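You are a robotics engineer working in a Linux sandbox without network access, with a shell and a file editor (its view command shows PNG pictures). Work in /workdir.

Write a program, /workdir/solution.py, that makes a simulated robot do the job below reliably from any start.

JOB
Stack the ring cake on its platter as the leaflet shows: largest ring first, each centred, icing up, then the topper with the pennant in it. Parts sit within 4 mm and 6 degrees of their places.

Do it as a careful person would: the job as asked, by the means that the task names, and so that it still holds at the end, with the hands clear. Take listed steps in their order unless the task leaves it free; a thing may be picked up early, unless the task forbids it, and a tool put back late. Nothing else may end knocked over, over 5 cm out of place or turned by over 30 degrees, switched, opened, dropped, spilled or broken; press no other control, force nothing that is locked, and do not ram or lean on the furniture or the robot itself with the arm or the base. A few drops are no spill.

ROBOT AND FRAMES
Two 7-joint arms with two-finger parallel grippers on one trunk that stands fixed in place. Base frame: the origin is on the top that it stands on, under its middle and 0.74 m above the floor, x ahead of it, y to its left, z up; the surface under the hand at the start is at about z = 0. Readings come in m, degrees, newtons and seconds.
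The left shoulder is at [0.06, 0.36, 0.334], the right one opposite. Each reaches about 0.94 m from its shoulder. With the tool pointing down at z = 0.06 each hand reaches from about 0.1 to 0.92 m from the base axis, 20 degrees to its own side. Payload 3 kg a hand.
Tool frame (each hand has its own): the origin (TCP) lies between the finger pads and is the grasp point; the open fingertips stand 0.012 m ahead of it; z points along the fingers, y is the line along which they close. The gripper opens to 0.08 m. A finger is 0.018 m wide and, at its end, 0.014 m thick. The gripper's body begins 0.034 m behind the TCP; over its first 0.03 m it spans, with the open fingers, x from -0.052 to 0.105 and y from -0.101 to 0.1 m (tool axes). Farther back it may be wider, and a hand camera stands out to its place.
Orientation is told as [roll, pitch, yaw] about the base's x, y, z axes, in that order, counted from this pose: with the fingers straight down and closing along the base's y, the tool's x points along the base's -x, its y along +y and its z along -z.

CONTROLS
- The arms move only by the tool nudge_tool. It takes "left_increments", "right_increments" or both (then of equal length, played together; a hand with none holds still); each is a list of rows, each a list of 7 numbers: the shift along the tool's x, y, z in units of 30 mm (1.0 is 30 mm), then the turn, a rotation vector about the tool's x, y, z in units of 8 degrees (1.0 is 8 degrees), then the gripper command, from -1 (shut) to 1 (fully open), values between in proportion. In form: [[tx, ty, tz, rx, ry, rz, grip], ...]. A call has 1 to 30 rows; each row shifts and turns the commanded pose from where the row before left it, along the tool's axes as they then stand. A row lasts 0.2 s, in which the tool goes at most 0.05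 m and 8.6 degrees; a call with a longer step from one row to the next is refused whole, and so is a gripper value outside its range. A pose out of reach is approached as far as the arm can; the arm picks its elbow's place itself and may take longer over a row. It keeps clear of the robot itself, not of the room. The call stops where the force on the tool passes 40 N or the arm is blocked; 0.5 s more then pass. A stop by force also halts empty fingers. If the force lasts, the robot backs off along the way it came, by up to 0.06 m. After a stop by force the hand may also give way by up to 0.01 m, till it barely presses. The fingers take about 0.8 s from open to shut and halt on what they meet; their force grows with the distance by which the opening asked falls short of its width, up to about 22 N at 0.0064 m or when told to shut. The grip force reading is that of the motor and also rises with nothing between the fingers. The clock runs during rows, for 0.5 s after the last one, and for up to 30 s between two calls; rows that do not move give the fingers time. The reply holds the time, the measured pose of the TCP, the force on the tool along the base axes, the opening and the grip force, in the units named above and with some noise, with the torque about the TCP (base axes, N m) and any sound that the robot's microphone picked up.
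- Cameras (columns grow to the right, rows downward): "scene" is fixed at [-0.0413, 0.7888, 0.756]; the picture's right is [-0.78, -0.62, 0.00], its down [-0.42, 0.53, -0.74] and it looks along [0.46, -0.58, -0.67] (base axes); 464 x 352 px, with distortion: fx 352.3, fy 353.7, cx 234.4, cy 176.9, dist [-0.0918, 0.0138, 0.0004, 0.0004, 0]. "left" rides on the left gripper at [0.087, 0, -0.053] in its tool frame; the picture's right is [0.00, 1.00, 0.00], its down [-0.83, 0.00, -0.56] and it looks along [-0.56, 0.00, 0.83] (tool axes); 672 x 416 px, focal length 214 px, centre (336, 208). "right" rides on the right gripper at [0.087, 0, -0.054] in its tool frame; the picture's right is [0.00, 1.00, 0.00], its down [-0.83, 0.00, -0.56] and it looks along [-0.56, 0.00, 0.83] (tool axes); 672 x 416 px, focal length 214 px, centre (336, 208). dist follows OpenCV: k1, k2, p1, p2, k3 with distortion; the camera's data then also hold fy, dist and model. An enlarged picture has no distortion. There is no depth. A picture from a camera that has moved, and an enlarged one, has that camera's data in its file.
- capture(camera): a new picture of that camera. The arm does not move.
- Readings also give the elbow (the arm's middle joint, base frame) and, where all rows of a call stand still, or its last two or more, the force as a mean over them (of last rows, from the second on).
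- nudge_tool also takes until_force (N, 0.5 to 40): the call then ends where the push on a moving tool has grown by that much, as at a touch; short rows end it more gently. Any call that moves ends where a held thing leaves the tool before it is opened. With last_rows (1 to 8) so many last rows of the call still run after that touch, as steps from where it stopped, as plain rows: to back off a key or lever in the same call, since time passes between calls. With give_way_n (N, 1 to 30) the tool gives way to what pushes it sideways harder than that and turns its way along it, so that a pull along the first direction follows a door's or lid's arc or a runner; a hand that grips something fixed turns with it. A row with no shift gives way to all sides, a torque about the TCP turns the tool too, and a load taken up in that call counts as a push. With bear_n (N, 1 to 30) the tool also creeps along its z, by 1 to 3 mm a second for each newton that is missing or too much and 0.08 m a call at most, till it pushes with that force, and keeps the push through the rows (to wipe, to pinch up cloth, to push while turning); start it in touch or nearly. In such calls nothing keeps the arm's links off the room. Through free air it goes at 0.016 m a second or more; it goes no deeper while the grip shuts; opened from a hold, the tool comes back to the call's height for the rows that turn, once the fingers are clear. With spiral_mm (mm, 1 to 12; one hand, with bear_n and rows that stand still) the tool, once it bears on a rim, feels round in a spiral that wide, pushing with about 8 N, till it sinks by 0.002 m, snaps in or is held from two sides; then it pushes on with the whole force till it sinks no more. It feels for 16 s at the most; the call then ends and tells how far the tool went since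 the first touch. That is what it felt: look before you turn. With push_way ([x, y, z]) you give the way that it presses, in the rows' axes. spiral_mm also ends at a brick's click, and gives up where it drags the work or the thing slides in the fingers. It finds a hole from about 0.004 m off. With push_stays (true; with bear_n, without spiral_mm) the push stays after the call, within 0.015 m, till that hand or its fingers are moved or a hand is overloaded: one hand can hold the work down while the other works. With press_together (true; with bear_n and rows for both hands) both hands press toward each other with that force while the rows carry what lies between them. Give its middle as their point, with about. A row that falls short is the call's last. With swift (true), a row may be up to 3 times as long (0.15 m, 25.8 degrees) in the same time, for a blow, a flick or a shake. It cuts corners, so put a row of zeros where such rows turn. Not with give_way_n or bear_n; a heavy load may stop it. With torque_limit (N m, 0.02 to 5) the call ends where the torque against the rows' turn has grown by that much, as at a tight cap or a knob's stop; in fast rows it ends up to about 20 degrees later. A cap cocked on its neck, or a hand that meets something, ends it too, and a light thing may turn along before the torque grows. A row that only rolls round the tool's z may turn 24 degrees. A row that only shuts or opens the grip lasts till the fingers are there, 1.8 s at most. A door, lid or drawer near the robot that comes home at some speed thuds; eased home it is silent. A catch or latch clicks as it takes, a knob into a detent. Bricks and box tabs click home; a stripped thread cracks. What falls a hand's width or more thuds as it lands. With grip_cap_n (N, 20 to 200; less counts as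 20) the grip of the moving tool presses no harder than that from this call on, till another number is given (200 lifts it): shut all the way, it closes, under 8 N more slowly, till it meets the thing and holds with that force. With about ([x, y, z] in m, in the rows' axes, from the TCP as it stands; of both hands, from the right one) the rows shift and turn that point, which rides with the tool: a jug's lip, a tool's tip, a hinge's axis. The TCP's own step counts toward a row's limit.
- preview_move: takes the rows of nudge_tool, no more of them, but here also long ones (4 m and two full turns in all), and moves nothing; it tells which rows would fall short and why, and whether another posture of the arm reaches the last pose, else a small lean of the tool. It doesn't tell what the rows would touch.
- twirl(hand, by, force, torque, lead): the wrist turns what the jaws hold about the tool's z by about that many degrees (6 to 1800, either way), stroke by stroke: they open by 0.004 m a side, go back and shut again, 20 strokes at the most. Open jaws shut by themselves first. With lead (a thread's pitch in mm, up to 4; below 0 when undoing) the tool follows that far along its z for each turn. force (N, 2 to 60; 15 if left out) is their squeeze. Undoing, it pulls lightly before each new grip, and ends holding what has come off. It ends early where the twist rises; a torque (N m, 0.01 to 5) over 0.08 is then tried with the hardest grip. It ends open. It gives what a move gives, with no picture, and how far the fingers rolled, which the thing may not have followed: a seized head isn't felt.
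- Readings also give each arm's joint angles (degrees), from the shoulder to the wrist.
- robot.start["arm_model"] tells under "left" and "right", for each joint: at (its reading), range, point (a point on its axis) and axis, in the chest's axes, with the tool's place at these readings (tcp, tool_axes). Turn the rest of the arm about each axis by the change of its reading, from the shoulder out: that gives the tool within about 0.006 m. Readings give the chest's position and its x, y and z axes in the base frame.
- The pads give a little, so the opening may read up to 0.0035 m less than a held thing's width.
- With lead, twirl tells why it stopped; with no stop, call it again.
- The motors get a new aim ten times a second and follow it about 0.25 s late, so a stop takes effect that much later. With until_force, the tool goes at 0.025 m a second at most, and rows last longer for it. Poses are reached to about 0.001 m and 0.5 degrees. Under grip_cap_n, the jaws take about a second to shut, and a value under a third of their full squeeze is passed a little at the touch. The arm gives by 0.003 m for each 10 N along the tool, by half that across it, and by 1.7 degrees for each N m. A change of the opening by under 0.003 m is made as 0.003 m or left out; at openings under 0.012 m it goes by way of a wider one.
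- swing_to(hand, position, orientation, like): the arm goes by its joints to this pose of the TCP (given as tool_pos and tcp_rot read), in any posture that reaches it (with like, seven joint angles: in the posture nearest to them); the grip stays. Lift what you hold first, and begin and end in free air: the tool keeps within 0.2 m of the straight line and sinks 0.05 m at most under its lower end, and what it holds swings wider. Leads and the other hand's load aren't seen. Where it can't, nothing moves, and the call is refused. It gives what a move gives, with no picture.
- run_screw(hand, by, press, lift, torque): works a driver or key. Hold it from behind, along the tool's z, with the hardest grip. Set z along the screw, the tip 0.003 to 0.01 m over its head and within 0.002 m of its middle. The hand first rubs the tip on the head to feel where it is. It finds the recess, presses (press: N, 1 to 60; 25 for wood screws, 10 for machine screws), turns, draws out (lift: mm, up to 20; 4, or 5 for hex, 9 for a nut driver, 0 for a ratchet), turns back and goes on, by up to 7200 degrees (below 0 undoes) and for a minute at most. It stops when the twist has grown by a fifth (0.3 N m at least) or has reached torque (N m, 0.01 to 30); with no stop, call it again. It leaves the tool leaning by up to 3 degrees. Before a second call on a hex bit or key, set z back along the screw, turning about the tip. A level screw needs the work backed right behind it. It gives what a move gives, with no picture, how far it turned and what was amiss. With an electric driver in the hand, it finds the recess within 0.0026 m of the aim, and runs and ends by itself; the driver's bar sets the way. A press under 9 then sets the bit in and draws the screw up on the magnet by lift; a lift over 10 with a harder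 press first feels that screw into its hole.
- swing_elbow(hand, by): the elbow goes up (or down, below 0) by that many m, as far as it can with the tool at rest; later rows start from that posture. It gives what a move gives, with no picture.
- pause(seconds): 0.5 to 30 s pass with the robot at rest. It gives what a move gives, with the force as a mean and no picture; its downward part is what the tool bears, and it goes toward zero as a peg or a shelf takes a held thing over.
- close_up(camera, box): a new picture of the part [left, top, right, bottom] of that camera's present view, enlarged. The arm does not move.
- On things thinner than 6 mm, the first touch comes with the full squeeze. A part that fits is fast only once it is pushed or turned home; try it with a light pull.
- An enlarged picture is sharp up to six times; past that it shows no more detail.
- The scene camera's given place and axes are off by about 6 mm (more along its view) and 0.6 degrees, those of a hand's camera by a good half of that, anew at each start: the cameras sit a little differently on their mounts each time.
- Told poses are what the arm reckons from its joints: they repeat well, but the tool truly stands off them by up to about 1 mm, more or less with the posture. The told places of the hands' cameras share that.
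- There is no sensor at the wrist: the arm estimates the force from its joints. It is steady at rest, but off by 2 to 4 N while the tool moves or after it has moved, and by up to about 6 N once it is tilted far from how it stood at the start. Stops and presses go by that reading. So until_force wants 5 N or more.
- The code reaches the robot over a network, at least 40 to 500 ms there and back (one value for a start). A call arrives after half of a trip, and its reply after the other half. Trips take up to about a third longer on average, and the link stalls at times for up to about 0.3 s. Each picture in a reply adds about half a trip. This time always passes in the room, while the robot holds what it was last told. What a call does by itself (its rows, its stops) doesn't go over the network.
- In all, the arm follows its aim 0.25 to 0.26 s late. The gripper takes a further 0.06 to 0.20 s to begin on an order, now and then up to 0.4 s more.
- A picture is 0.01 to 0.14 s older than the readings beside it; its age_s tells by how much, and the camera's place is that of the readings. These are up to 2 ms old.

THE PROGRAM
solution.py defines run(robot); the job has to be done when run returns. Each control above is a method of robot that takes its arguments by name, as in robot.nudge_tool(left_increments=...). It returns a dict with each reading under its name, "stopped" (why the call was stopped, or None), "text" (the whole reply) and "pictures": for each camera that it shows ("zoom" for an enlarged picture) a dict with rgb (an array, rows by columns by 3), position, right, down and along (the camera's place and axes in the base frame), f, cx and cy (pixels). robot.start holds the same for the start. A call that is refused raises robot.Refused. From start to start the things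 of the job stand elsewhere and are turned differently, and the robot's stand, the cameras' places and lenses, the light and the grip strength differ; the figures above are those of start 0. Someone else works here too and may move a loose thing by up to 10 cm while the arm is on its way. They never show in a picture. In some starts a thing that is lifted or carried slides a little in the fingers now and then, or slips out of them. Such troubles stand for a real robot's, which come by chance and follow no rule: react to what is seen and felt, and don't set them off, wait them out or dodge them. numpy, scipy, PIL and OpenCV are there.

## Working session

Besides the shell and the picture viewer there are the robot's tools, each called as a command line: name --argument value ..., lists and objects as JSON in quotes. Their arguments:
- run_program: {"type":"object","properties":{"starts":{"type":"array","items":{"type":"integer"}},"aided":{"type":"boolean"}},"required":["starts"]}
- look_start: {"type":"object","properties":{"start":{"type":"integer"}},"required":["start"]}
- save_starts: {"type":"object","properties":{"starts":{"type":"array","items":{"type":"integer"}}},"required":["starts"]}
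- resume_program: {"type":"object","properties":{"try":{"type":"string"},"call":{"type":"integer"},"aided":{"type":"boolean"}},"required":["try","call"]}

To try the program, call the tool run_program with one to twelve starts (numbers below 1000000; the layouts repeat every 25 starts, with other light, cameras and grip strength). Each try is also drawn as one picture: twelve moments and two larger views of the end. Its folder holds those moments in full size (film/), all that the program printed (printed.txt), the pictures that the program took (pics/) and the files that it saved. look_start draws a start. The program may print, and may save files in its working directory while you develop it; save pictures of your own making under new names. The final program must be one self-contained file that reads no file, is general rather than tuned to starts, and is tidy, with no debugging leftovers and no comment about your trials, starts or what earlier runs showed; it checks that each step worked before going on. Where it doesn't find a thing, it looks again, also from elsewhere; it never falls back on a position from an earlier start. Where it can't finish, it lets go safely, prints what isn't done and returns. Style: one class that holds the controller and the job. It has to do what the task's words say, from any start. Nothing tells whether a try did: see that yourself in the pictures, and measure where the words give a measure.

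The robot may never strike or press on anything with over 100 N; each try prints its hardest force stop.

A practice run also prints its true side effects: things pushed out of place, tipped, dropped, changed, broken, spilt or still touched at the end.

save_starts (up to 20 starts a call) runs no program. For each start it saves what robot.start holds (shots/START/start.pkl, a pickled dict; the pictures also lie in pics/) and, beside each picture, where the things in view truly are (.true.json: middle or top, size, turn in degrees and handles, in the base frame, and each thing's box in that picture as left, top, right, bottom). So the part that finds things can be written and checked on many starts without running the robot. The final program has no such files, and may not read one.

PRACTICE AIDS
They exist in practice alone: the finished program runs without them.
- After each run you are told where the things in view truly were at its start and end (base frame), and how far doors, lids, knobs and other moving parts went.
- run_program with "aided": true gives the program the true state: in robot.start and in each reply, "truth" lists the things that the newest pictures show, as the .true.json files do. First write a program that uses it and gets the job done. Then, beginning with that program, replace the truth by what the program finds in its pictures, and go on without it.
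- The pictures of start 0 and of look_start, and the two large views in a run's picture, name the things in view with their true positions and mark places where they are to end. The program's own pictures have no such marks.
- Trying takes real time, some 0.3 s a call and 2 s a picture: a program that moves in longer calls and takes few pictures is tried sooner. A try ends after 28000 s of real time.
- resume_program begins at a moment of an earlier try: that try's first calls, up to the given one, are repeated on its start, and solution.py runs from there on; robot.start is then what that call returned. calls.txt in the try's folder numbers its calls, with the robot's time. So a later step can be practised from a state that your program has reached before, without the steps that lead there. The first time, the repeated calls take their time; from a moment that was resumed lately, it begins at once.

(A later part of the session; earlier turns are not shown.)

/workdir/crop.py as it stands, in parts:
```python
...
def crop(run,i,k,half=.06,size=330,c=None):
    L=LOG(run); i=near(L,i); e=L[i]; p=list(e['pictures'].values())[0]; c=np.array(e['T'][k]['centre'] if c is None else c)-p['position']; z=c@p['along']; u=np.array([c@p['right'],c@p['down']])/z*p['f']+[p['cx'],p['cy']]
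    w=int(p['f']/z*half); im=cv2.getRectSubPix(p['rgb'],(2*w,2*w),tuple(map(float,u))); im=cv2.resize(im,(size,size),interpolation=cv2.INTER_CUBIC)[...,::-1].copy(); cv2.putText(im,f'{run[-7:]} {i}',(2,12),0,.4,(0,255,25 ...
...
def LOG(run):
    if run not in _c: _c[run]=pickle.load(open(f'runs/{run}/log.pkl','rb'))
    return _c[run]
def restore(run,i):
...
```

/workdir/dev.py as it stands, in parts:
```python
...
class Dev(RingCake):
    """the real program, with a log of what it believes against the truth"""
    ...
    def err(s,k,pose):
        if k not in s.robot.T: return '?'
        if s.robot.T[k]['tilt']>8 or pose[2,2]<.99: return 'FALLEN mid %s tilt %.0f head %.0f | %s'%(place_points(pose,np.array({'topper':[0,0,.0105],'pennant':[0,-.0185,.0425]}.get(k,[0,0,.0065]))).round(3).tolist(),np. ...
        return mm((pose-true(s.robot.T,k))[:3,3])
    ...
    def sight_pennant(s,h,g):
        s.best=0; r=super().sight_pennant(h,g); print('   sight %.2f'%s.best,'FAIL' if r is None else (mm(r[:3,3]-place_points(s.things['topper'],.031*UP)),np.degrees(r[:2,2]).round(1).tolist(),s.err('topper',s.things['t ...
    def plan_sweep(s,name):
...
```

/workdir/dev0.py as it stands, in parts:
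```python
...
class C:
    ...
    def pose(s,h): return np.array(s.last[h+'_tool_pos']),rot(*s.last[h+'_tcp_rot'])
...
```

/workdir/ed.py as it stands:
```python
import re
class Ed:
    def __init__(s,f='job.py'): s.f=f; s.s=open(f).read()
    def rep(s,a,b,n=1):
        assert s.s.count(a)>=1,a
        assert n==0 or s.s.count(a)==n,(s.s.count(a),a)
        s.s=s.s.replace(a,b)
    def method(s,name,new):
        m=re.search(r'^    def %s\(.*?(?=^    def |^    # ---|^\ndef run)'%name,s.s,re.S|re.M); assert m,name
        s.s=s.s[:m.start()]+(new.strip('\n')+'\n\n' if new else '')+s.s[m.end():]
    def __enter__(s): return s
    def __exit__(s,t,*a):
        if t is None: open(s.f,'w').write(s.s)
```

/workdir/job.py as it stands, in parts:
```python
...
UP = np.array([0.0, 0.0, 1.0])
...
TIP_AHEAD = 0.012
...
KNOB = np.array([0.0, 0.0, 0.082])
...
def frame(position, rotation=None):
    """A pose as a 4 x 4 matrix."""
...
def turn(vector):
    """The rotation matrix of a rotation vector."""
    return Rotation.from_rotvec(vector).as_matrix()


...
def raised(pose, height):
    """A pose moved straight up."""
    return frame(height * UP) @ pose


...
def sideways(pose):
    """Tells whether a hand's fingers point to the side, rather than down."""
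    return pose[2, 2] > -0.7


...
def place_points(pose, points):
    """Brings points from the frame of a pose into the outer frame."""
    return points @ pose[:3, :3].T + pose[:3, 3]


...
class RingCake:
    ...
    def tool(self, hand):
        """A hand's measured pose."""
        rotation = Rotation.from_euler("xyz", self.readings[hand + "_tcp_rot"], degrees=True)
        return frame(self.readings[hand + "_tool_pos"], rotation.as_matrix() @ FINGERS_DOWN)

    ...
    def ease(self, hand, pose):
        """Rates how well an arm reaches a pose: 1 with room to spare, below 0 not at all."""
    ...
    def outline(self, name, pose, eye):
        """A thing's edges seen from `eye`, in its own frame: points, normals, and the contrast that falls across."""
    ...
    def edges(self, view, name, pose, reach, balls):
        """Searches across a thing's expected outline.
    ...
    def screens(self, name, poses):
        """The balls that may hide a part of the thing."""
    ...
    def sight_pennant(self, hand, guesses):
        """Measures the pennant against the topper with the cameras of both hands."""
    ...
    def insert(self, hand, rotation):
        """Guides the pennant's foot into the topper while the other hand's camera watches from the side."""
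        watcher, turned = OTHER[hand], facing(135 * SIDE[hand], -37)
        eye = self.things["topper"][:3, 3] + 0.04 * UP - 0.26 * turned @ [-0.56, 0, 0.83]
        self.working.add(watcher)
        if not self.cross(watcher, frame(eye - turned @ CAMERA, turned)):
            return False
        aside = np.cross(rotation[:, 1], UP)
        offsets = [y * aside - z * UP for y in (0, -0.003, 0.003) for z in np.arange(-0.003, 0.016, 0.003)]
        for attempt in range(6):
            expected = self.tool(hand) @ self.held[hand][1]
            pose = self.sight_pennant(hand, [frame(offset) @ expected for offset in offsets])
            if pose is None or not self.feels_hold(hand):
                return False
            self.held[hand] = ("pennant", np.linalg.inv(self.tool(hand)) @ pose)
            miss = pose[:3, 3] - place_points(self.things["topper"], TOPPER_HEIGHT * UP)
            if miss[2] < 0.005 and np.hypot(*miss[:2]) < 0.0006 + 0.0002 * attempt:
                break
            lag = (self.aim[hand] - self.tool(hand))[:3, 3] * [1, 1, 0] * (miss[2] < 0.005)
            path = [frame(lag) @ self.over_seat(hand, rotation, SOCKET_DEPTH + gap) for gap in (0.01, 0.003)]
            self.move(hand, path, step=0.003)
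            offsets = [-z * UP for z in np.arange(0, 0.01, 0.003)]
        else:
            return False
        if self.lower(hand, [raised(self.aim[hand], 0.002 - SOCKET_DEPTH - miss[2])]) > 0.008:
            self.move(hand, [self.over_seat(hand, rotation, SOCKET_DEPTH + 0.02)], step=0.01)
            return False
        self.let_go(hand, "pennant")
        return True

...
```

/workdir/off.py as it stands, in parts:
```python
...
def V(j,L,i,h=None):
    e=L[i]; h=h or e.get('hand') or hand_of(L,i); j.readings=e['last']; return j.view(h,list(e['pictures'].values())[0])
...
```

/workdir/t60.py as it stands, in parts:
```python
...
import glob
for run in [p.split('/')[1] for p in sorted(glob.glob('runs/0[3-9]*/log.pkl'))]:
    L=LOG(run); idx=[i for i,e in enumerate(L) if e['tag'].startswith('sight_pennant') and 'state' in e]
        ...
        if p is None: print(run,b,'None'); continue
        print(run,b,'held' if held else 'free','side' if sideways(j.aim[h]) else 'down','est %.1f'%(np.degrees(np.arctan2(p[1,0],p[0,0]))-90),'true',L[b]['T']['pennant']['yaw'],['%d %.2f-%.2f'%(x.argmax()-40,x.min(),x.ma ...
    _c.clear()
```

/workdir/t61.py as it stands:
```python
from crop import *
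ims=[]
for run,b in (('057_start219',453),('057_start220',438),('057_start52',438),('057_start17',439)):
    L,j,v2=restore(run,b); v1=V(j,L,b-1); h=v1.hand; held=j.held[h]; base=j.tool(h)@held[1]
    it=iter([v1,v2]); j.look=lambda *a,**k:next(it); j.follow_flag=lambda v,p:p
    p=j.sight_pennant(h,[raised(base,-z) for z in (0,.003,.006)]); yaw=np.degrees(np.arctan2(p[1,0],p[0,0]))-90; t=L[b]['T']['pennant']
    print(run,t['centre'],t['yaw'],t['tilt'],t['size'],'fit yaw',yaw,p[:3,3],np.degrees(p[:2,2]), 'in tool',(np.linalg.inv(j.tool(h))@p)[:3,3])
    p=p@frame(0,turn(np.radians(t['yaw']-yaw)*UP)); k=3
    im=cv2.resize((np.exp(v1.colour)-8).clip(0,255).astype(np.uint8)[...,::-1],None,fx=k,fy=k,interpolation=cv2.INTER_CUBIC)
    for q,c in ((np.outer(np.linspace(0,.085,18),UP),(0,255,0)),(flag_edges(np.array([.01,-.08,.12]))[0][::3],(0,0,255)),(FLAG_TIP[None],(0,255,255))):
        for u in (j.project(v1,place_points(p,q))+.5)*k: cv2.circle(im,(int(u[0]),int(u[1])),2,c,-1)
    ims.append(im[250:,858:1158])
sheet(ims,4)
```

View /workdir/m1.png

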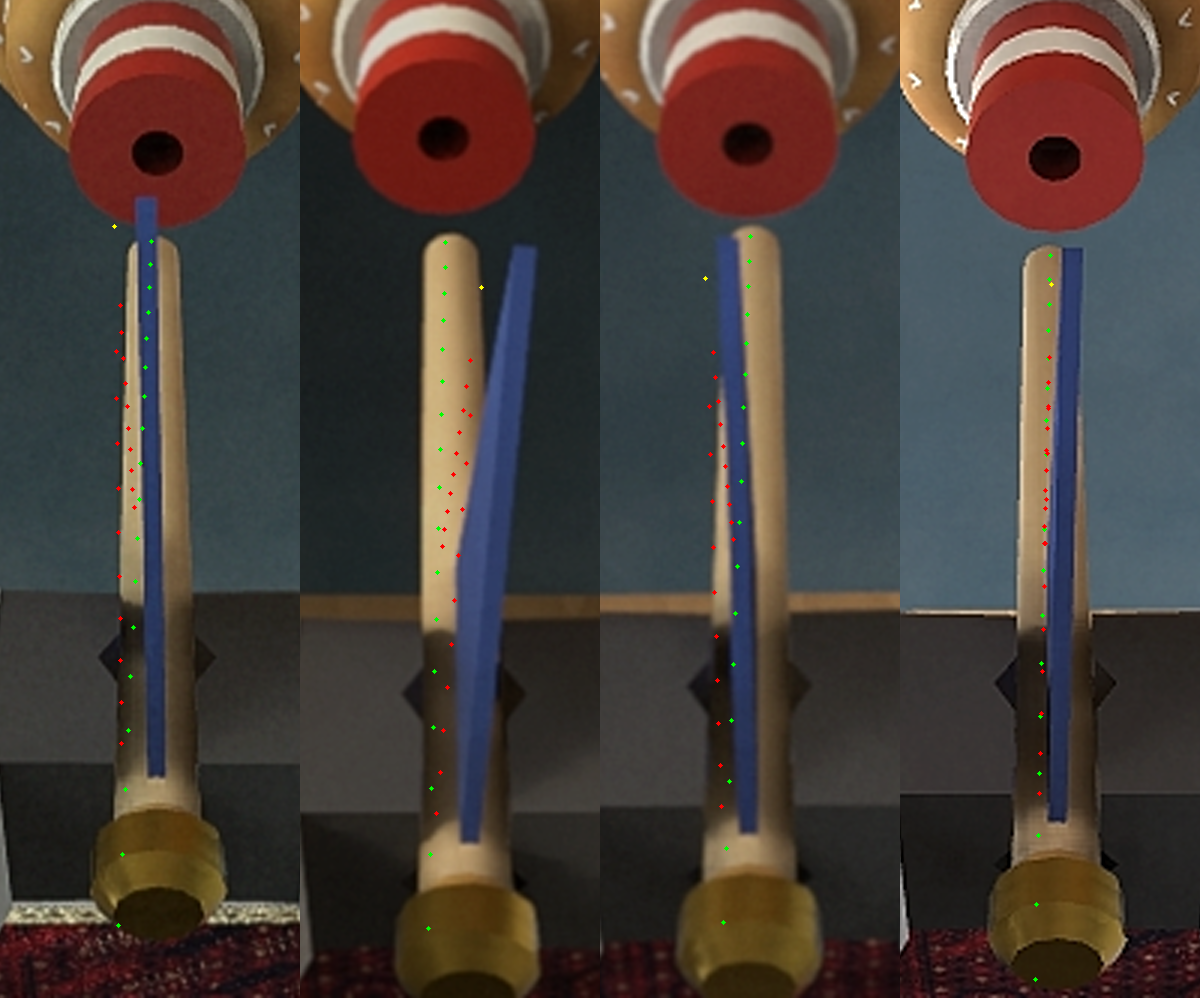

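```bash
cd /workdir; cat > t62.py <<'E'
from crop import *
for run,b in (('057_start219',453),('057_start220',438),('057_start52',441),('057_start17',442)):
    L,j,v2=restore(run,b); v1=V(j,L,b-1); h=v1.hand; held=j.held[h]; base=j.tool(h)@held[1]
    P=j.outline('pennant',base,v1.eye[:3,3])[0]
    pts,n,o,px=j.edges(v1,'pennant',base,.002,j.screens('pennant',{}))
    z=place_points(np.linalg.inv(base),pts)[:,2]
    print(run,len(P),(P[:,2]>.07).sum(),'visible',len(z),(z>.07).sum(),(o[z>.07]*1e3).round(1), 'opening',v1.opening, 'held tilt in tool',np.degrees(held[1][:2,2]).round(1))
E
python t62.py
```

```text
057_start219 47 10 visible 37 0 [] opening 0.0058 held tilt in tool [-0.  -0.2]
057_start220 47 10 visible 37 0 [] opening 0.006 held tilt in tool [-0.1 -0.1]
057_start52 47 10 visible 37 0 [] opening 0.0059 held tilt in tool [ 2.  -1.1]
057_start17 47 10 visible 42 5 [ 1.4  1.4  1.5  1.6 -0.8] opening 0.0059 held tilt in tool [ 1.9 -1.2]
```

```bash
cd /workdir; python - <<'E'
from ed import Ed
with Ed() as e:
    e.rep('''            for half, thick, back, front in ((0.009, 0.014, -0.008, TIP_AHEAD), (0.0105, 0.021, -0.02, -0.008),
                                             (0.0105, 0.026, -0.034, -0.02)):
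                spans.append((-half, half, *sorted((side * opening / 2, side * (opening / 2 + thick))), back, front))
''','''            for half, faces, back, front in ((0.009, (0, 0.014), -0.008, TIP_AHEAD),
                                             (0.0105, (0.003, 0.021), -0.02, -0.008),
                                             (0.0105, (0.003, 0.026), -0.034, -0.02)):
                spans.append((-half, half, *sorted(side * (opening / 2 + face) for face in faces), back, front))
''')
E
python t62.py; sed -i "s/runs\/0\[3-9\]/runs\/0[5-9]/; s/'true',L\[b\]/'tilt',np.degrees(p[:2,2]).round(1),'foot',((p[:3,3]-place_points(j.things['topper'],.031*UP))*1e3).round(1),'true',L[b]/" t60.py; python t60.py; python t61.py >/dev/null; python - <<'E'
import cv2; im=cv2.imread('/workdir/m1.png'); cv2.imwrite('/workdir/m1s.png',cv2.resize(im,None,fx=.7,fy=.7,interpolation=cv2.INTER_AREA))
E
```

```text
057_start219 47 10 visible 47 10 [-1.6 -1.6 -1.7 -2.   nan  1.8 -1.3  0.8  1.   0.9] opening 0.0058 held tilt in tool [-0.  -0.2]
057_start220 47 10 visible 47 10 [-1.6 -1.7 -1.6 -1.5 -1.6  1.5  1.5  1.5  1.6 -1.1] opening 0.006 held tilt in tool [-0.1 -0.1]
057_start52 47 10 visible 47 10 [-1.7 -1.9 -1.8 -1.8  nan  1.3  1.3  1.4  1.4 -0.8] opening 0.0059 held tilt in tool [ 2.  -1.1]
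057_start17 47 10 visible 42 5 [ 1.4  1.4  1.5  1.6 -0.8] opening 0.0059 held tilt in tool [ 1.9 -1.2]
057_start17 439 held down est -91.1 tilt [ 0.  -3.3] foot [ 1.   0.8 21.3] true -91.0 ['-1 0.00-0.50', '-2 0.00-0.27']
057_start17 442 held down est -91.0 tilt [-0.8 -1.2] foot [-0.3 -0.2  3.1] true -91.0 ['-1 0.00-0.50', '0 0.00-0.31']
057_start17 447 free down est -92.0 tilt [-0.4 -3. ] foot [  0.1   0.3 -26.1] true -92.0 ['-1 0.00-0.49', '-32 0.00-0.50']
057_start219 453 held down est -90.0 tilt [-0.5 -3.4] foot [ 0.4  0.4 21.9] true -89.0 ['0 0.01-0.50', '5 0.00-0.35']
057_start219 456 held down est -90.1 tilt [-1.4 -1.5] foot [0.2 0.1 2.7] true -89.0 ['0 0.00-0.50', '5 0.01-0.36']
057_start219 461 free down est -90.1 tilt [-1.4 -3.1] foot [  0.2   0.4 -26.1] true -89.0 ['0 0.00-0.50', '-29 0.00-0.50']
057_start220 438 held down est -96.1 tilt [ 0.  -3.1] foot [-0.8  0.9 22.5] true -94.0 ['-6 0.00-0.49', '0 0.00-0.27']
057_start220 441 held down est -95.1 tilt [-1.2 -1.6] foot [0.2 0.1 3. ] true -95.0 ['-6 0.00-0.49', '-1 0.00-0.27']
057_start220 446 free down est -96.1 tilt [-2.3 -0.4] foot [  1.   -0.9 -28.9] true -95.0 ['-6 0.00-0.48', '-19 0.00-0.49']
057_start52 438 held down est -90.0 tilt [ 0.2 -2.7] foot [-1.  -0.4 21.5] true -89.0 ['0 0.00-0.50', '3 0.00-0.32']
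057_start52 441 held down est -90.0 tilt [-0.9 -0.9] foot [-0.8 -0.4  3.3] true -89.0 ['0 0.00-0.50', '6 0.00-0.33']
057_start52 444 held down est -90.0 tilt [-0.4 -0.7] foot [ 0.9 -0.   2.9] true -89.0 ['0 0.00-0.50', '3 0.00-0.32']
057_start52 449 free down est -89.0 tilt [-0.9 -1.4] foot [  0.4  -0.3 -25.9] true -89.0 ['1 0.00-0.47', '-29 0.00-0.50']
```

View /workdir/m1s.png

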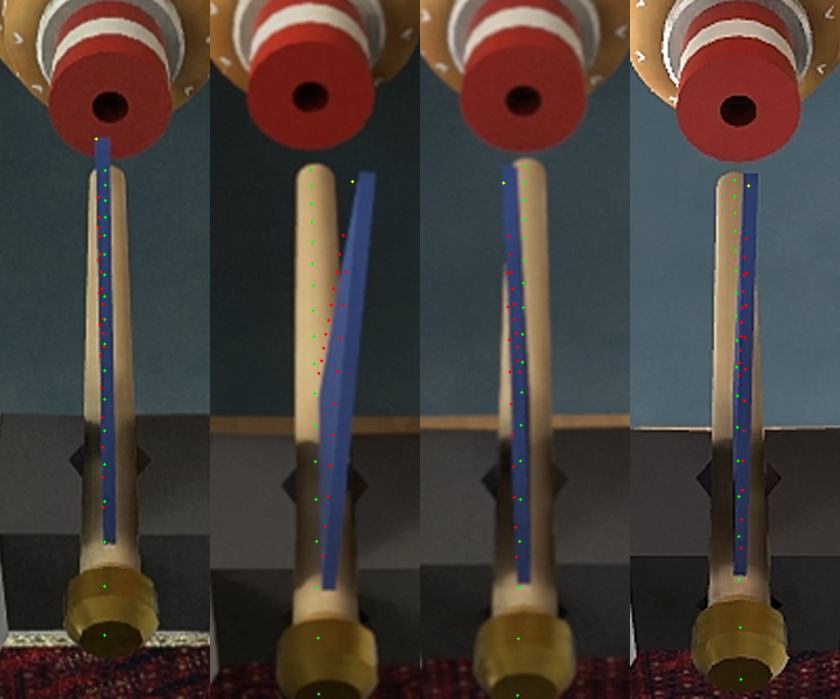

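```bash
cd /workdir; cat > t63.py <<'E'
from crop import *
for run,b in (('057_start219',453),('057_start220',438),('057_start52',438),('057_start17',439)):
    L,j,v2=restore(run,b); v1=V(j,L,b-1); h=v1.hand; held=j.held[h]; base=j.tool(h)@held[1]
    it=iter([v1,v2]); j.look=lambda *a,**k:next(it)
    p=j.sight_pennant(h,[raised(base,-z) for z in (0,.003,.006)]); q=np.linalg.inv(j.tool(h))@p
    o=j.edges(v1,'pennant',p,.002,j.screens('pennant',{}))[2]
    print(run,'guess knob',(place_points(held[1],KNOB)*1e3).round(1),'fit knob',(place_points(q,KNOB)*1e3).round(1),'foot',(q[:3,3]*1e3).round(1),'mount',(j.mount[h][:3,3]*1e3).round(1),(o*1e3).round(1)[24:34])
E
python t63.py
```

```text
057_start219 guess knob [ -0.1  -0.3 -10.7] fit knob [  4.8   0.8 -11. ] foot [-0.4  0.2 70.8] mount [ 0.5  2.1 -5. ] [-0.8 -0.9 -0.9  0.2  0.2  0.2  0.2  0.3 -0.5 -0.6]
057_start220 guess knob [  0.1  -0.1 -11.1] fit knob [  3.8   0.6 -11.7] foot [-0.6  0.5 70.1] mount [-1.5 -2.5 -0.9] [-1.  -1.1 -1.1  0.6  0.6  0.6  0.6  0.5 -0.7 -0.6]
057_start52 guess knob [ -0.3  -0.1 -11.3] fit knob [  3.5  -0.1 -11.7] foot [-0.7  0.2 70.2] mount [ 1.1 -3.  -0.8] [-0.9 -0.9 -0.8  0.3  0.3  0.3  0.4  0.4 -1.8 -1.7]
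057_start17 guess knob [ -0.6   0.  -10.9] fit knob [  3.3  -0.9 -11.7] foot [-0.8 -0.8 70.2] mount [-1.3 -1.4 -4. ] [-0.2 -0.2 -0.6 -0.3 -0.3 -0.3 -0.  -0.2  0.1  0.1]
```

```bash
cd /workdir; python - <<'E'
from ed import Ed
with Ed() as e:
    e.rep('''            lag = (self.aim[hand] - self.tool(hand))[:3, 3] * [1, 1, 0] * (miss[2] < 0.005)
''','''            squared = frame(self.aim[hand][:3, 3], self.held[hand][1][:3, :3].T)  # the flag points to the right
            if pose[0, 0] > 0.7 and not sideways(squared) and self.ease(hand, squared) > 0:
                rotation = squared[:3, :3]
            lag = (self.aim[hand] - self.tool(hand))[:3, 3] * [1, 1, 0] * (miss[2] < 0.005)
''')
with Ed('dev.py') as e:
    e.rep("""np.degrees(r[:2,2]).round(1).tolist(),s.err('topper',s.things['topper']))""","""np.degrees(r[:2,2]).round(1).tolist(),s.err('topper',s.things['topper']),'yaw %.0f'%(np.degrees(np.arctan2(r[1,0],r[0,0]))-90),s.robot.T['pennant']['yaw'],s.robot.T['pennant']['tilt'])""")
E
diff job_v9.py job.py; awk 'length>120' job.py; printf 'import sys; sys.path.insert(0,"/workdir")\nimport dev\ndef run(robot): dev.run(robot,{})\n' > solution.py
```

```text
314,316c314,317
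<             for half, thick, back, front in ((0.009, 0.014, -0.008, TIP_AHEAD), (0.0105, 0.021, -0.02, -0.008),
<                                              (0.0105, 0.026, -0.034, -0.02)):
<                 spans.append((-half, half, *sorted((side * opening / 2, side * (opening / 2 + thick))), back, front))
---
>             for half, faces, back, front in ((0.009, (0, 0.014), -0.008, TIP_AHEAD),
>                                              (0.0105, (0.003, 0.021), -0.02, -0.008),
>                                              (0.0105, (0.003, 0.026), -0.034, -0.02)):
>                 spans.append((-half, half, *sorted(side * (opening / 2 + face) for face in faces), back, front))
1113a1115,1123
>     def follow_flag(self, views, pose):
>         """Turns the pennant's pose about its stick till the flag lies on the blue in the views."""
>         roots = np.outer(np.linspace(0.054, 0.076, 5), UP)
>         flag = np.vstack([roots + part * (FLAG_TIP - roots) for part in np.linspace(0.45, 0.95, 11)])
>         poses = [pose @ frame(0, turn(angle * UP)) for angle in np.radians(np.arange(-40, 41))]
>         points = np.stack([place_points(turned, flag) for turned in poses])
>         blue = sum(np.nan_to_num(-self.sample(view, points) @ BLUE).clip(0, 0.5).mean(1) for view in views)
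>         return poses[blue.argmax()] if np.ptp(blue) > 0.15 else pose
> 
1126c1136
<         return poses["pennant"]
---
>         return self.follow_flag(views, poses["pennant"])
1145a1156,1158
>             squared = frame(self.aim[hand][:3, 3], self.held[hand][1][:3, :3].T)  # the flag points to the right
>             if pose[0, 0] > 0.7 and not sideways(squared) and self.ease(hand, squared) > 0:
>                 rotation = squared[:3, :3]
```

run_program --starts '[236,234]' --aided true

```text
start 236: the program ran to its end; ended at 811 s after 491 calls; force stops 0; side effects: none; picture: runs/060_start236/film.png
truly, at the start (base frame, m): almond cake ring middle [0.44, -0.255, 0.012], turned -90.0 degrees; almond cake ring middle [0.445, -0.075, 0.012], turned -90.0 degrees; almond cake ring middle [0.45, 0.445, 0.012], turned -90.0 degrees; almond cake ring middle [0.285, 0.005, 0.012], turned -90.0 degrees; almond cake ring middle [0.31, 0.385, 0.012], turned -90.0 degrees; almond cake ring middle [0.295, -0.14, 0.012], turned -90.0 degrees; almond cake ring middle [0.29, -0.275, 0.012], turned -90.0 degrees; almond cake ring middle [0.47, 0.07, 0.012], turned -90.0 degrees; almond cake ring middle [0.465, 0.31, 0.012], turned -90.0 degrees; almond cake ring middle [0.33, 0.498, 0.012], turned -90.0 degrees; almond cake ring middle [0.44, -0.255, 0.012], turned -90.0 degrees; striped cake topper middle [0.485, 0.225, 0.029], turned -90.0 degrees; cake pennant middle [0.485, 0.14, 0.046], turned -90.0 degrees; ring cake leaflet middle [0.63, 0.095, 0.133], turned -90.0 degrees; cake platter middle [0.3, 0.2, 0.015], turned -90.0 degrees; pastry board middle [0.36, 0.095, 0.013], turned -90.0 degrees
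truly, at the end (base frame, m): almond cake ring middle [0.299, 0.2, 0.032], turned -30.0 degrees; almond cake ring middle [0.3, 0.199, 0.045], turned -45.0 degrees; almond cake ring middle [0.3, 0.201, 0.058], turned -150.0 degrees; almond cake ring middle [0.301, 0.2, 0.071], turned -75.0 degrees; almond cake ring middle [0.3, 0.199, 0.084], turned -120.0 degrees; almond cake ring middle [0.301, 0.2, 0.097], turned -74.0 degrees; almond cake ring middle [0.301, 0.2, 0.11], turned -59.0 degrees; almond cake ring middle [0.301, 0.2, 0.123], turned -75.0 degrees; almond cake ring middle [0.3, 0.2, 0.136], turned -121.0 degrees; almond cake ring middle [0.3, 0.2, 0.149], turned -136.0 degrees; almond cake ring middle [0.301, 0.199, 0.162], turned -31.0 degrees; striped cake topper middle [0.301, 0.2, 0.178], turned -83.0 degrees; cake pennant middle [0.301, 0.179, 0.215], turned -90.0 degrees

start 234: the program ran to its end; ended at 732 s after 453 calls; force stops 0; side effects: none; picture: runs/060_start234/film.png
truly, at the start (base frame, m): almond cake ring middle [0.44, -0.255, 0.012], turned -90.0 degrees; almond cake ring middle [0.445, -0.075, 0.012], turned -90.0 degrees; almond cake ring middle [0.51, 0.436, 0.012], turned 178.0 degrees; almond cake ring middle [0.285, 0.005, 0.012], turned -90.0 degrees; almond cake ring middle [0.31, 0.385, 0.012], turned -90.0 degrees; almond cake ring middle [0.295, -0.14, 0.012], turned -90.0 degrees; almond cake ring middle [0.29, -0.275, 0.012], turned -90.0 degrees; almond cake ring middle [0.47, 0.07, 0.012], turned -90.0 degrees; almond cake ring middle [0.465, 0.31, 0.012], turned -90.0 degrees; almond cake ring middle [0.33, 0.498, 0.012], turned -90.0 degrees; almond cake ring middle [0.44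, -0.255, 0.012], turned -90.0 degrees; striped cake topper middle [0.485, 0.225, 0.029], turned -90.0 degrees; cake pennant middle [0.485, 0.14, 0.046], turned -90.0 degrees; ring cake leaflet middle [0.63, 0.095, 0.133], turned -90.0 degrees; cake platter middle [0.3, 0.2, 0.015], turned -90.0 degrees
truly, at the end (base frame, m): almond cake ring middle [0.299, 0.199, 0.032], turned -30.0 degrees; almond cake ring middle [0.3, 0.199, 0.045], turned -45.0 degrees; almond cake ring middle [0.3, 0.201, 0.058], turned 119.0 degrees; almond cake ring middle [0.3, 0.2, 0.071], turned -76.0 degrees; almond cake ring middle [0.299, 0.201, 0.084], turned -121.0 degrees; almond cake ring middle [0.3, 0.199, 0.097], turned -76.0 degrees; almond cake ring middle [0.301, 0.199, 0.11], turned -60.0 degrees; almond cake ring middle [0.301, 0.2, 0.123], turned -76.0 degrees; almond cake ring middle [0.301, 0.2, 0.136], turned -122.0 degrees; almond cake ring middle [0.299, 0.2, 0.149], turned -138.0 degrees; almond cake ring middle [0.3, 0.2, 0.162], turned -34.0 degrees; striped cake topper middle [0.3, 0.2, 0.178], turned -83.0 degrees; cake pennant middle [0.3, 0.18, 0.215], turned -89.0 degrees
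```

```bash
cd /workdir; cp job_v9.py solution.py; for d in runs/060_*; do echo == $d; sed -n '/^PLAN pennant/,$p' $d/out.txt | cut -c1-200; done
```

```text
== runs/060_start234
PLAN pennant ('right', ([0.484, 0.158, 0.075], 90, 0), ([0.299, 0.2, 0.244], 90, 0)) 672.9 421
   see pennant 0.66 -0.1,0.8,1.0 
   see pennant 0.79 -0.2,-0.0,1.0 
   grip 0.0 0.0061 32.1 z 0.0751 
   see platter 0.91 -0.8,0.3,0.0 
   sight 0.93 ('0.6,2.2,22.1', [0.2, -2.3], '-0.0,-0.1,0.0', 'yaw -91', -90.0, 3)
   sight 0.91 ('-0.2,0.2,3.0', [-0.1, -0.5], '0.2,0.0,-0.1', 'yaw -90', -90.0, 1)
   sight 0.67 ('0.2,0.6,-25.9', [-0.4, -3.3], '-0.7,0.1,-0.1', 'yaw -90', -89.0, 4)
   check pennant  0.2,0.7,0.1 true 0.0,-1.5,146.0 4 712.6
The cake is stacked, with topper and pennant.
END 150:-1,-1 140:0,-1 130:0,1 120:0,0 110:-1,1 100:0,-1 90:1,-1 80:1,0 70:1,0 60:-1,0 50:0,0 topper:0,0 pennant:0,-2/4 731.2
== runs/060_start236
PLAN pennant ('right', ([0.485, 0.159, 0.075], 90, 0), ([0.301, 0.2, 0.244], 90, 0)) 751.8 459
   see pennant 0.96 0.9,2.0,1.0 
   see pennant 0.91 0.6,2.0,1.0 
   grip 0.0 0.006 30.4 z 0.0749 
   see platter 0.96 0.9,0.2,0.0 
   sight 0.93 ('1.0,0.3,21.6', [-0.2, -3.2], '0.3,-0.3,0.2', 'yaw -89', -89.0, 4)
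   sight 0.88 ('0.3,-0.4,3.1', [-0.3, 0.0], '0.3,-0.1,-0.1', 'yaw -90', -90.0, 0)
   sight 0.68 ('0.1,-0.2,-26.0', [-0.4, -1.5], '0.5,-0.3,-0.1', 'yaw -90', -90.0, 2)
   check pennant  0.1,-0.0,-0.0 true 1.0,-2.5,148.0 2 792.8
The cake is stacked, with topper and pennant.
END 150:-1,0 140:0,-1 130:0,1 120:1,0 110:0,-1 100:1,0 90:1,0 80:1,0 70:0,0 60:0,0 50:1,-1 topper:1,0 pennant:1,-3 810.6
```

```bash
cd /workdir; cat > skew.py <<'E'
import sys; sys.path.insert(0,'/workdir')
import dev
from job import *
def install(delta):
    pick=dev.Dev.pick
    def p(s,h,name,grip):
        ok=pick(s,h,name,frame(0,turn(np.radians(delta)*UP))@grip)
        if ok: s.held[h]=(name,s.held[h][1]@frame(0,turn(np.radians(delta)*UP)))
        return ok
    dev.Dev.pick=p
E
cat > solution.py <<'E'
import sys; sys.path.insert(0,"/workdir")
import dev,skew
def run(robot):
    skew.install(15 if robot.start['time']>720 else -15)
    dev.run(robot,{},[('060_start236',459,'pennant'),('060_start234',421,'pennant')])
E
```

```text
(no output)
```

resume_program --try "060_start236" --call 459 --aided true

```text
start 236: the program ran to its end; ended at 900 s after 65 calls; force stops 0; side effects: none; picture: runs/061_start236/film.png
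truly, at the start (base frame, m): almond cake ring middle [0.44, -0.255, 0.012], turned -90.0 degrees; almond cake ring middle [0.445, -0.075, 0.012], turned -90.0 degrees; almond cake ring middle [0.45, 0.445, 0.012], turned -90.0 degrees; almond cake ring middle [0.285, 0.005, 0.012], turned -90.0 degrees; almond cake ring middle [0.31, 0.385, 0.012], turned -90.0 degrees; almond cake ring middle [0.295, -0.14, 0.012], turned -90.0 degrees; almond cake ring middle [0.29, -0.275, 0.012], turned -90.0 degrees; almond cake ring middle [0.47, 0.07, 0.012], turned -90.0 degrees; almond cake ring middle [0.465, 0.31, 0.012], turned -90.0 degrees; almond cake ring middle [0.33, 0.498, 0.012], turned -90.0 degrees; almond cake ring middle [0.44, -0.255, 0.012], turned -90.0 degrees; striped cake topper middle [0.485, 0.225, 0.029], turned -90.0 degrees; cake pennant middle [0.485, 0.14, 0.046], turned -90.0 degrees; ring cake leaflet middle [0.63, 0.095, 0.133], turned -90.0 degrees; cake platter middle [0.3, 0.2, 0.015], turned -90.0 degrees; pastry board middle [0.36, 0.095, 0.013], turned -90.0 degrees
truly, at the end (base frame, m): almond cake ring middle [0.299, 0.2, 0.032], turned -30.0 degrees; almond cake ring middle [0.3, 0.199, 0.045], turned -45.0 degrees; almond cake ring middle [0.3, 0.201, 0.058], turned -150.0 degrees; almond cake ring middle [0.3, 0.2, 0.071], turned -75.0 degrees; almond cake ring middle [0.3, 0.199, 0.084], turned -120.0 degrees; almond cake ring middle [0.301, 0.2, 0.097], turned -74.0 degrees; almond cake ring middle [0.301, 0.2, 0.11], turned -59.0 degrees; almond cake ring middle [0.301, 0.2, 0.123], turned -75.0 degrees; almond cake ring middle [0.3, 0.2, 0.136], turned -121.0 degrees; almond cake ring middle [0.299, 0.201, 0.149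], turned -136.0 degrees; almond cake ring middle [0.291, 0.202, 0.162], turned -29.0 degrees; striped cake topper middle [0.292, 0.201, 0.178], turned -81.0 degrees; cake pennant middle [0.291, 0.182, 0.216], turned -91.0 degrees
```

resume_program --try "060_start234" --call 421 --aided true

```text
start 234: the program ran to its end; ended at 855 s after 76 calls; force stops 0; side effects: none; picture: runs/062_start234/film.png
truly, at the start (base frame, m): almond cake ring middle [0.44, -0.255, 0.012], turned -90.0 degrees; almond cake ring middle [0.445, -0.075, 0.012], turned -90.0 degrees; almond cake ring middle [0.51, 0.436, 0.012], turned 178.0 degrees; almond cake ring middle [0.285, 0.005, 0.012], turned -90.0 degrees; almond cake ring middle [0.31, 0.385, 0.012], turned -90.0 degrees; almond cake ring middle [0.295, -0.14, 0.012], turned -90.0 degrees; almond cake ring middle [0.29, -0.275, 0.012], turned -90.0 degrees; almond cake ring middle [0.47, 0.07, 0.012], turned -90.0 degrees; almond cake ring middle [0.465, 0.31, 0.012], turned -90.0 degrees; almond cake ring middle [0.33, 0.498, 0.012], turned -90.0 degrees; almond cake ring middle [0.44, -0.255, 0.012], turned -90.0 degrees; striped cake topper middle [0.485, 0.225, 0.029], turned -90.0 degrees; cake pennant middle [0.485, 0.14, 0.046], turned -90.0 degrees; ring cake leaflet middle [0.63, 0.095, 0.133], turned -90.0 degrees; cake platter middle [0.3, 0.2, 0.015], turned -90.0 degrees
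truly, at the end (base frame, m): almond cake ring middle [0.299, 0.199, 0.032], turned -30.0 degrees; almond cake ring middle [0.3, 0.199, 0.045], turned -45.0 degrees; almond cake ring middle [0.299, 0.201, 0.058], turned 119.0 degrees; almond cake ring middle [0.3, 0.2, 0.071], turned -76.0 degrees; almond cake ring middle [0.299, 0.201, 0.084], turned -121.0 degrees; almond cake ring middle [0.3, 0.199, 0.097], turned -76.0 degrees; almond cake ring middle [0.301, 0.2, 0.11], turned -60.0 degrees; almond cake ring middle [0.3, 0.201, 0.123], turned -76.0 degrees; almond cake ring middle [0.3, 0.201, 0.135], turned -122.0 degrees; almond cake ring middle [0.297, 0.202, 0.147], turned -138.0 degrees; almond cake ring middle [0.293, 0.205, 0.159], turned -32.0 degrees; striped cake topper middle [0.294, 0.205, 0.175], turned -92.0 degrees; cake pennant middle [0.294, 0.185, 0.213], turned -89.0 degrees
```

```bash
cd /workdir; cp job_v9.py solution.py; for d in runs/06[12]_*; do echo == $d; grep -v "^   check [0-9]" $d/out.txt | cut -c1-160; done
```

```text
== runs/061_start236
   SPOT pennant True 0.73 FALLEN mid [0.221, 0.166, 0.015] tilt 96 head -131 | [0.485, 0.14, 0.046] tilt 3 yaw -90.0 6
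   SPOT pennant True 0.56 FALLEN mid [0.513, 0.256, -0.001] tilt 90 head -90 | [0.485, 0.14, 0.046] tilt 3 yaw -90.0 14
   check pennant FAIL 229.8,99.0,-169.7 true 185.0,-41.5,-22.0 3 780.5
PLAN pennant None 780.5 14
DETOUR pennant None 780.5 14
SWEEP pennant ('left', [0.527, 0.192, 0.019], [0.0, 0.1, 0.0], [0.28, -0.0, -0.96]) 14
   MOVED 50 [0.301, 0.199, 0.162] [0.291, 0.202, 0.16] tilt 2 nudge_tool 801.9 L [0.5275, 0.1914, 0.0345] R [0.1898, -0.7096, 0.3541]
   MOVED topper [0.301, 0.2, 0.178] [0.291, 0.201, 0.177] tilt 0 nudge_tool 801.9 L [0.5275, 0.1914, 0.0345] R [0.1898, -0.7096, 0.3541]
   ! 801.9 nudge_tool stopped in row 16 (left hand): the arm was blocked; the commanded pose is now the measured one None 
   SHORT 11.5 [2.1, -0.5, 0.7]
   SPOT pennant True 0.88 -0.6,-4.0,1.0 23
   SPOT pennant True 0.69 -0.3,-1.2,1.0 31
   check pennant FAIL 183.6,-42.4,-169.0 true 185.0,-41.5,-22.0 3 826.8
PLAN pennant ('right', ([0.485, 0.157, 0.075], 90, 0), ([0.301, 0.2, 0.244], 90, 0)) 826.8 31
   see pennant 0.59 0.1,-0.1,1.0 
   see pennant 0.77 0.7,0.5,1.0 
   grip 0.0 0.0058 30.1 z 0.0746 
   see platter 0.96 1.0,0.2,0.0 
   sight 0.93 ('10.5,-0.4,21.2', [0.1, -2.9], '1.1,0.3,0.3', 'yaw -104', -105.0, 3)
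   sight 0.91 ('0.4,-0.1,3.6', [0.0, -0.4], '1.1,0.4,0.0', 'yaw -91', -91.0, 0)
   sight 0.64 ('0.2,-0.5,-25.7', [-0.5, -0.7], '-0.1,0.3,-0.2', 'yaw -92', -91.0, 1)
   check pennant  0.3,-0.3,0.3 true -9.0,0.5,148.0 1 881.0
The cake is stacked, with topper and pennant.
END 150:-1,0 140:0,-1 130:0,1 120:0,0 110:0,-1 100:1,0 90:1,0 80:1,0 70:0,0 60:-1,1 50:-9,2 topper:-8,1 pennant:-9,0 899.3
== runs/062_start234
   SPOT pennant False 0.27 [0.485, 0.14, 0.046] tilt 3 yaw -90.0 6
   SPOT pennant True 0.63 FALLEN mid [0.495, 0.127, 0.035] tilt 72 head 98 | [0.485, 0.14, 0.046] tilt 3 yaw -90.0 12
   SPOT pennant True 0.47 FALLEN mid [0.511, 0.127, 0.005] tilt 93 head 90 | [0.485, 0.14, 0.046] tilt 3 yaw -90.0 20
   check pennant FAIL 230.3,-115.8,-165.8 true 185.0,-41.5,-22.0 3 716.2
PLAN pennant None 716.2 20
DETOUR pennant None 716.2 20
SWEEP pennant ('left', [0.526, 0.191, 0.019], [-0.0, -0.1, 0.0], [0.28, -0.0, -0.96]) 20
   MOVED 60 [0.299, 0.2, 0.149] [0.298, 0.202, 0.144] tilt 0 nudge_tool 748.4 L [0.527, 0.1905, 0.0245] R [0.1895, -0.7099, 0.3538]
   MOVED 50 [0.3, 0.2, 0.162] [0.295, 0.204, 0.153] tilt 4 nudge_tool 748.4 L [0.527, 0.1905, 0.0245] R [0.1895, -0.7099, 0.3538]
   MOVED topper [0.299, 0.2, 0.178] [0.296, 0.203, 0.17] tilt 0 nudge_tool 748.4 L [0.527, 0.1905, 0.0245] R [0.1895, -0.7099, 0.3538]
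   MOVED 50 [0.295, 0.204, 0.153] [0.293, 0.206, 0.158] tilt 0 nudge_tool 749.4 L [0.5267, 0.1907, 0.0241] R [0.1895, -0.7099, 0.3539]
   MOVED topper [0.296, 0.203, 0.17] [0.294, 0.205, 0.174] tilt 0 nudge_tool 749.4 L [0.5267, 0.1907, 0.0241] R [0.1895, -0.7099, 0.3539]
   ! 749.4 nudge_tool stopped in row 2 (left hand): the arm was blocked; the commanded pose is now the measured one None 
   SHORT 8.1 [-0.1, -0.6, -0.2]
   SPOT pennant True 0.64 -3.2,0.4,2.0 36
   SPOT pennant True 0.64 -1.2,-1.8,2.0 44
   check pennant FAIL 183.5,-44.3,-169.0 true 184.0,-42.5,-23.0 4 787.0
PLAN pennant ('right', ([0.483, 0.156, 0.075], 90, 0), ([0.299, 0.2, 0.244], 90, 0)) 787.0 44
   see pennant 0.50 -1.3,-1.5,2.0 
   see pennant 0.77 -1.0,-1.3,2.0 
   grip 0.0 0.0059 32.0 z 0.0752 
   see platter 0.89 -0.8,0.3,0.0 
   sight 0.93 ('5.4,-0.5,24.4', [0.4, -3.3], '-0.5,-0.6,-0.5', 'yaw -77', -76.0, 4)
   sight 0.91 ('-0.4,-0.1,3.0', [-0.1, -0.7], '-0.5,-0.3,-0.7', 'yaw -89', -89.0, 1)
   sight 0.65 ('-0.4,0.0,-26.2', [0.8, -2.4], '-0.4,-0.2,-0.5', 'yaw -89', -89.0, 3)
   check pennant  -0.3,0.2,-0.2 true -6.0,3.5,145.0 3 837.1
The cake is stacked, with topper and pennant.
END 150:-1,-1 140:0,-1 130:-1,1 120:0,0 110:-1,1 100:0,-1 90:1,0 80:0,1 70:0,1 60:-3,2 50:-7,5 topper:-6,5 pennant:-6,3/3 854.3
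```

```bash
cd /workdir; cat > t64.py <<'E'
from crop import *
ims=[]
for run in ('061_start236','062_start234'):
    L=LOG(run); idx=[i for i,e in enumerate(L) if 'state' in e and e['tag'].startswith('find')]; print(run,idx,[L[i]['hand'] for i in idx])
    for i in idx[:4]: ims.append(crop(run,i,'pennant',.085,250,c=[.485,.158,.03]))
    e=[e for e in L if e['m']=='nudge_tool' and 'blocked' in str(e['r'].get('stopped'))][0]['r']; print({k:v for k,v in e.items() if k.startswith('left')})
top=np.vstack([np.hstack(ims[:4]),np.hstack(ims[4:])])
import glob
f=cv2.imread('runs/061_start236/film.png')[:600]; f=cv2.resize(f,(1000,469),interpolation=cv2.INTER_AREA)
cv2.imwrite('m1.png',np.vstack([top,f]))
E
python t64.py
```

```text
061_start236 [6, 10, 14, 23, 27, 31] ['left', 'left', 'left', 'left', 'left', 'left']
{'left_tool_pos': [0.5275, 0.1914, 0.0345], 'left_tcp_rot': [0.1, -16.0, 0.0], 'left_wrist_force': [2.1, -0.5, 0.7], 'left_torque': [0.09, 0.22, -0.1], 'left_gripper_width': 0.0, 'left_gripper_force': 23.6, 'left_joint angles': [35.0, 27.9, -16.4, 143.3, -18.4, -5.5, 40.0], 'left_elbow': [0.2522, 0.254, 0.5759], "left joints allow a turn about the tool's z of": [300.0, -150.0]}
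062_start234 [6, 12, 16, 20, 36, 40, 44] ['left', 'right', 'right', 'right', 'right', 'right', 'right']
{'left_tool_pos': [0.5267, 0.1907, 0.0241], 'left_tcp_rot': [0.0, -15.7, 0.2], 'left_wrist_force': [-0.1, -0.6, -0.2], 'left_torque': [-0.03, -0.12, 0.1], 'left_gripper_width': 0.0, 'left_gripper_force': 22.1, 'left_joint angles': [35.2, 29.7, -15.3, 143.0, -12.6, -6.4, 35.7], 'left_elbow': [0.2571, 0.248, 0.5691], "left joints allow a turn about the tool's z of": [300.0, -160.0]}
```

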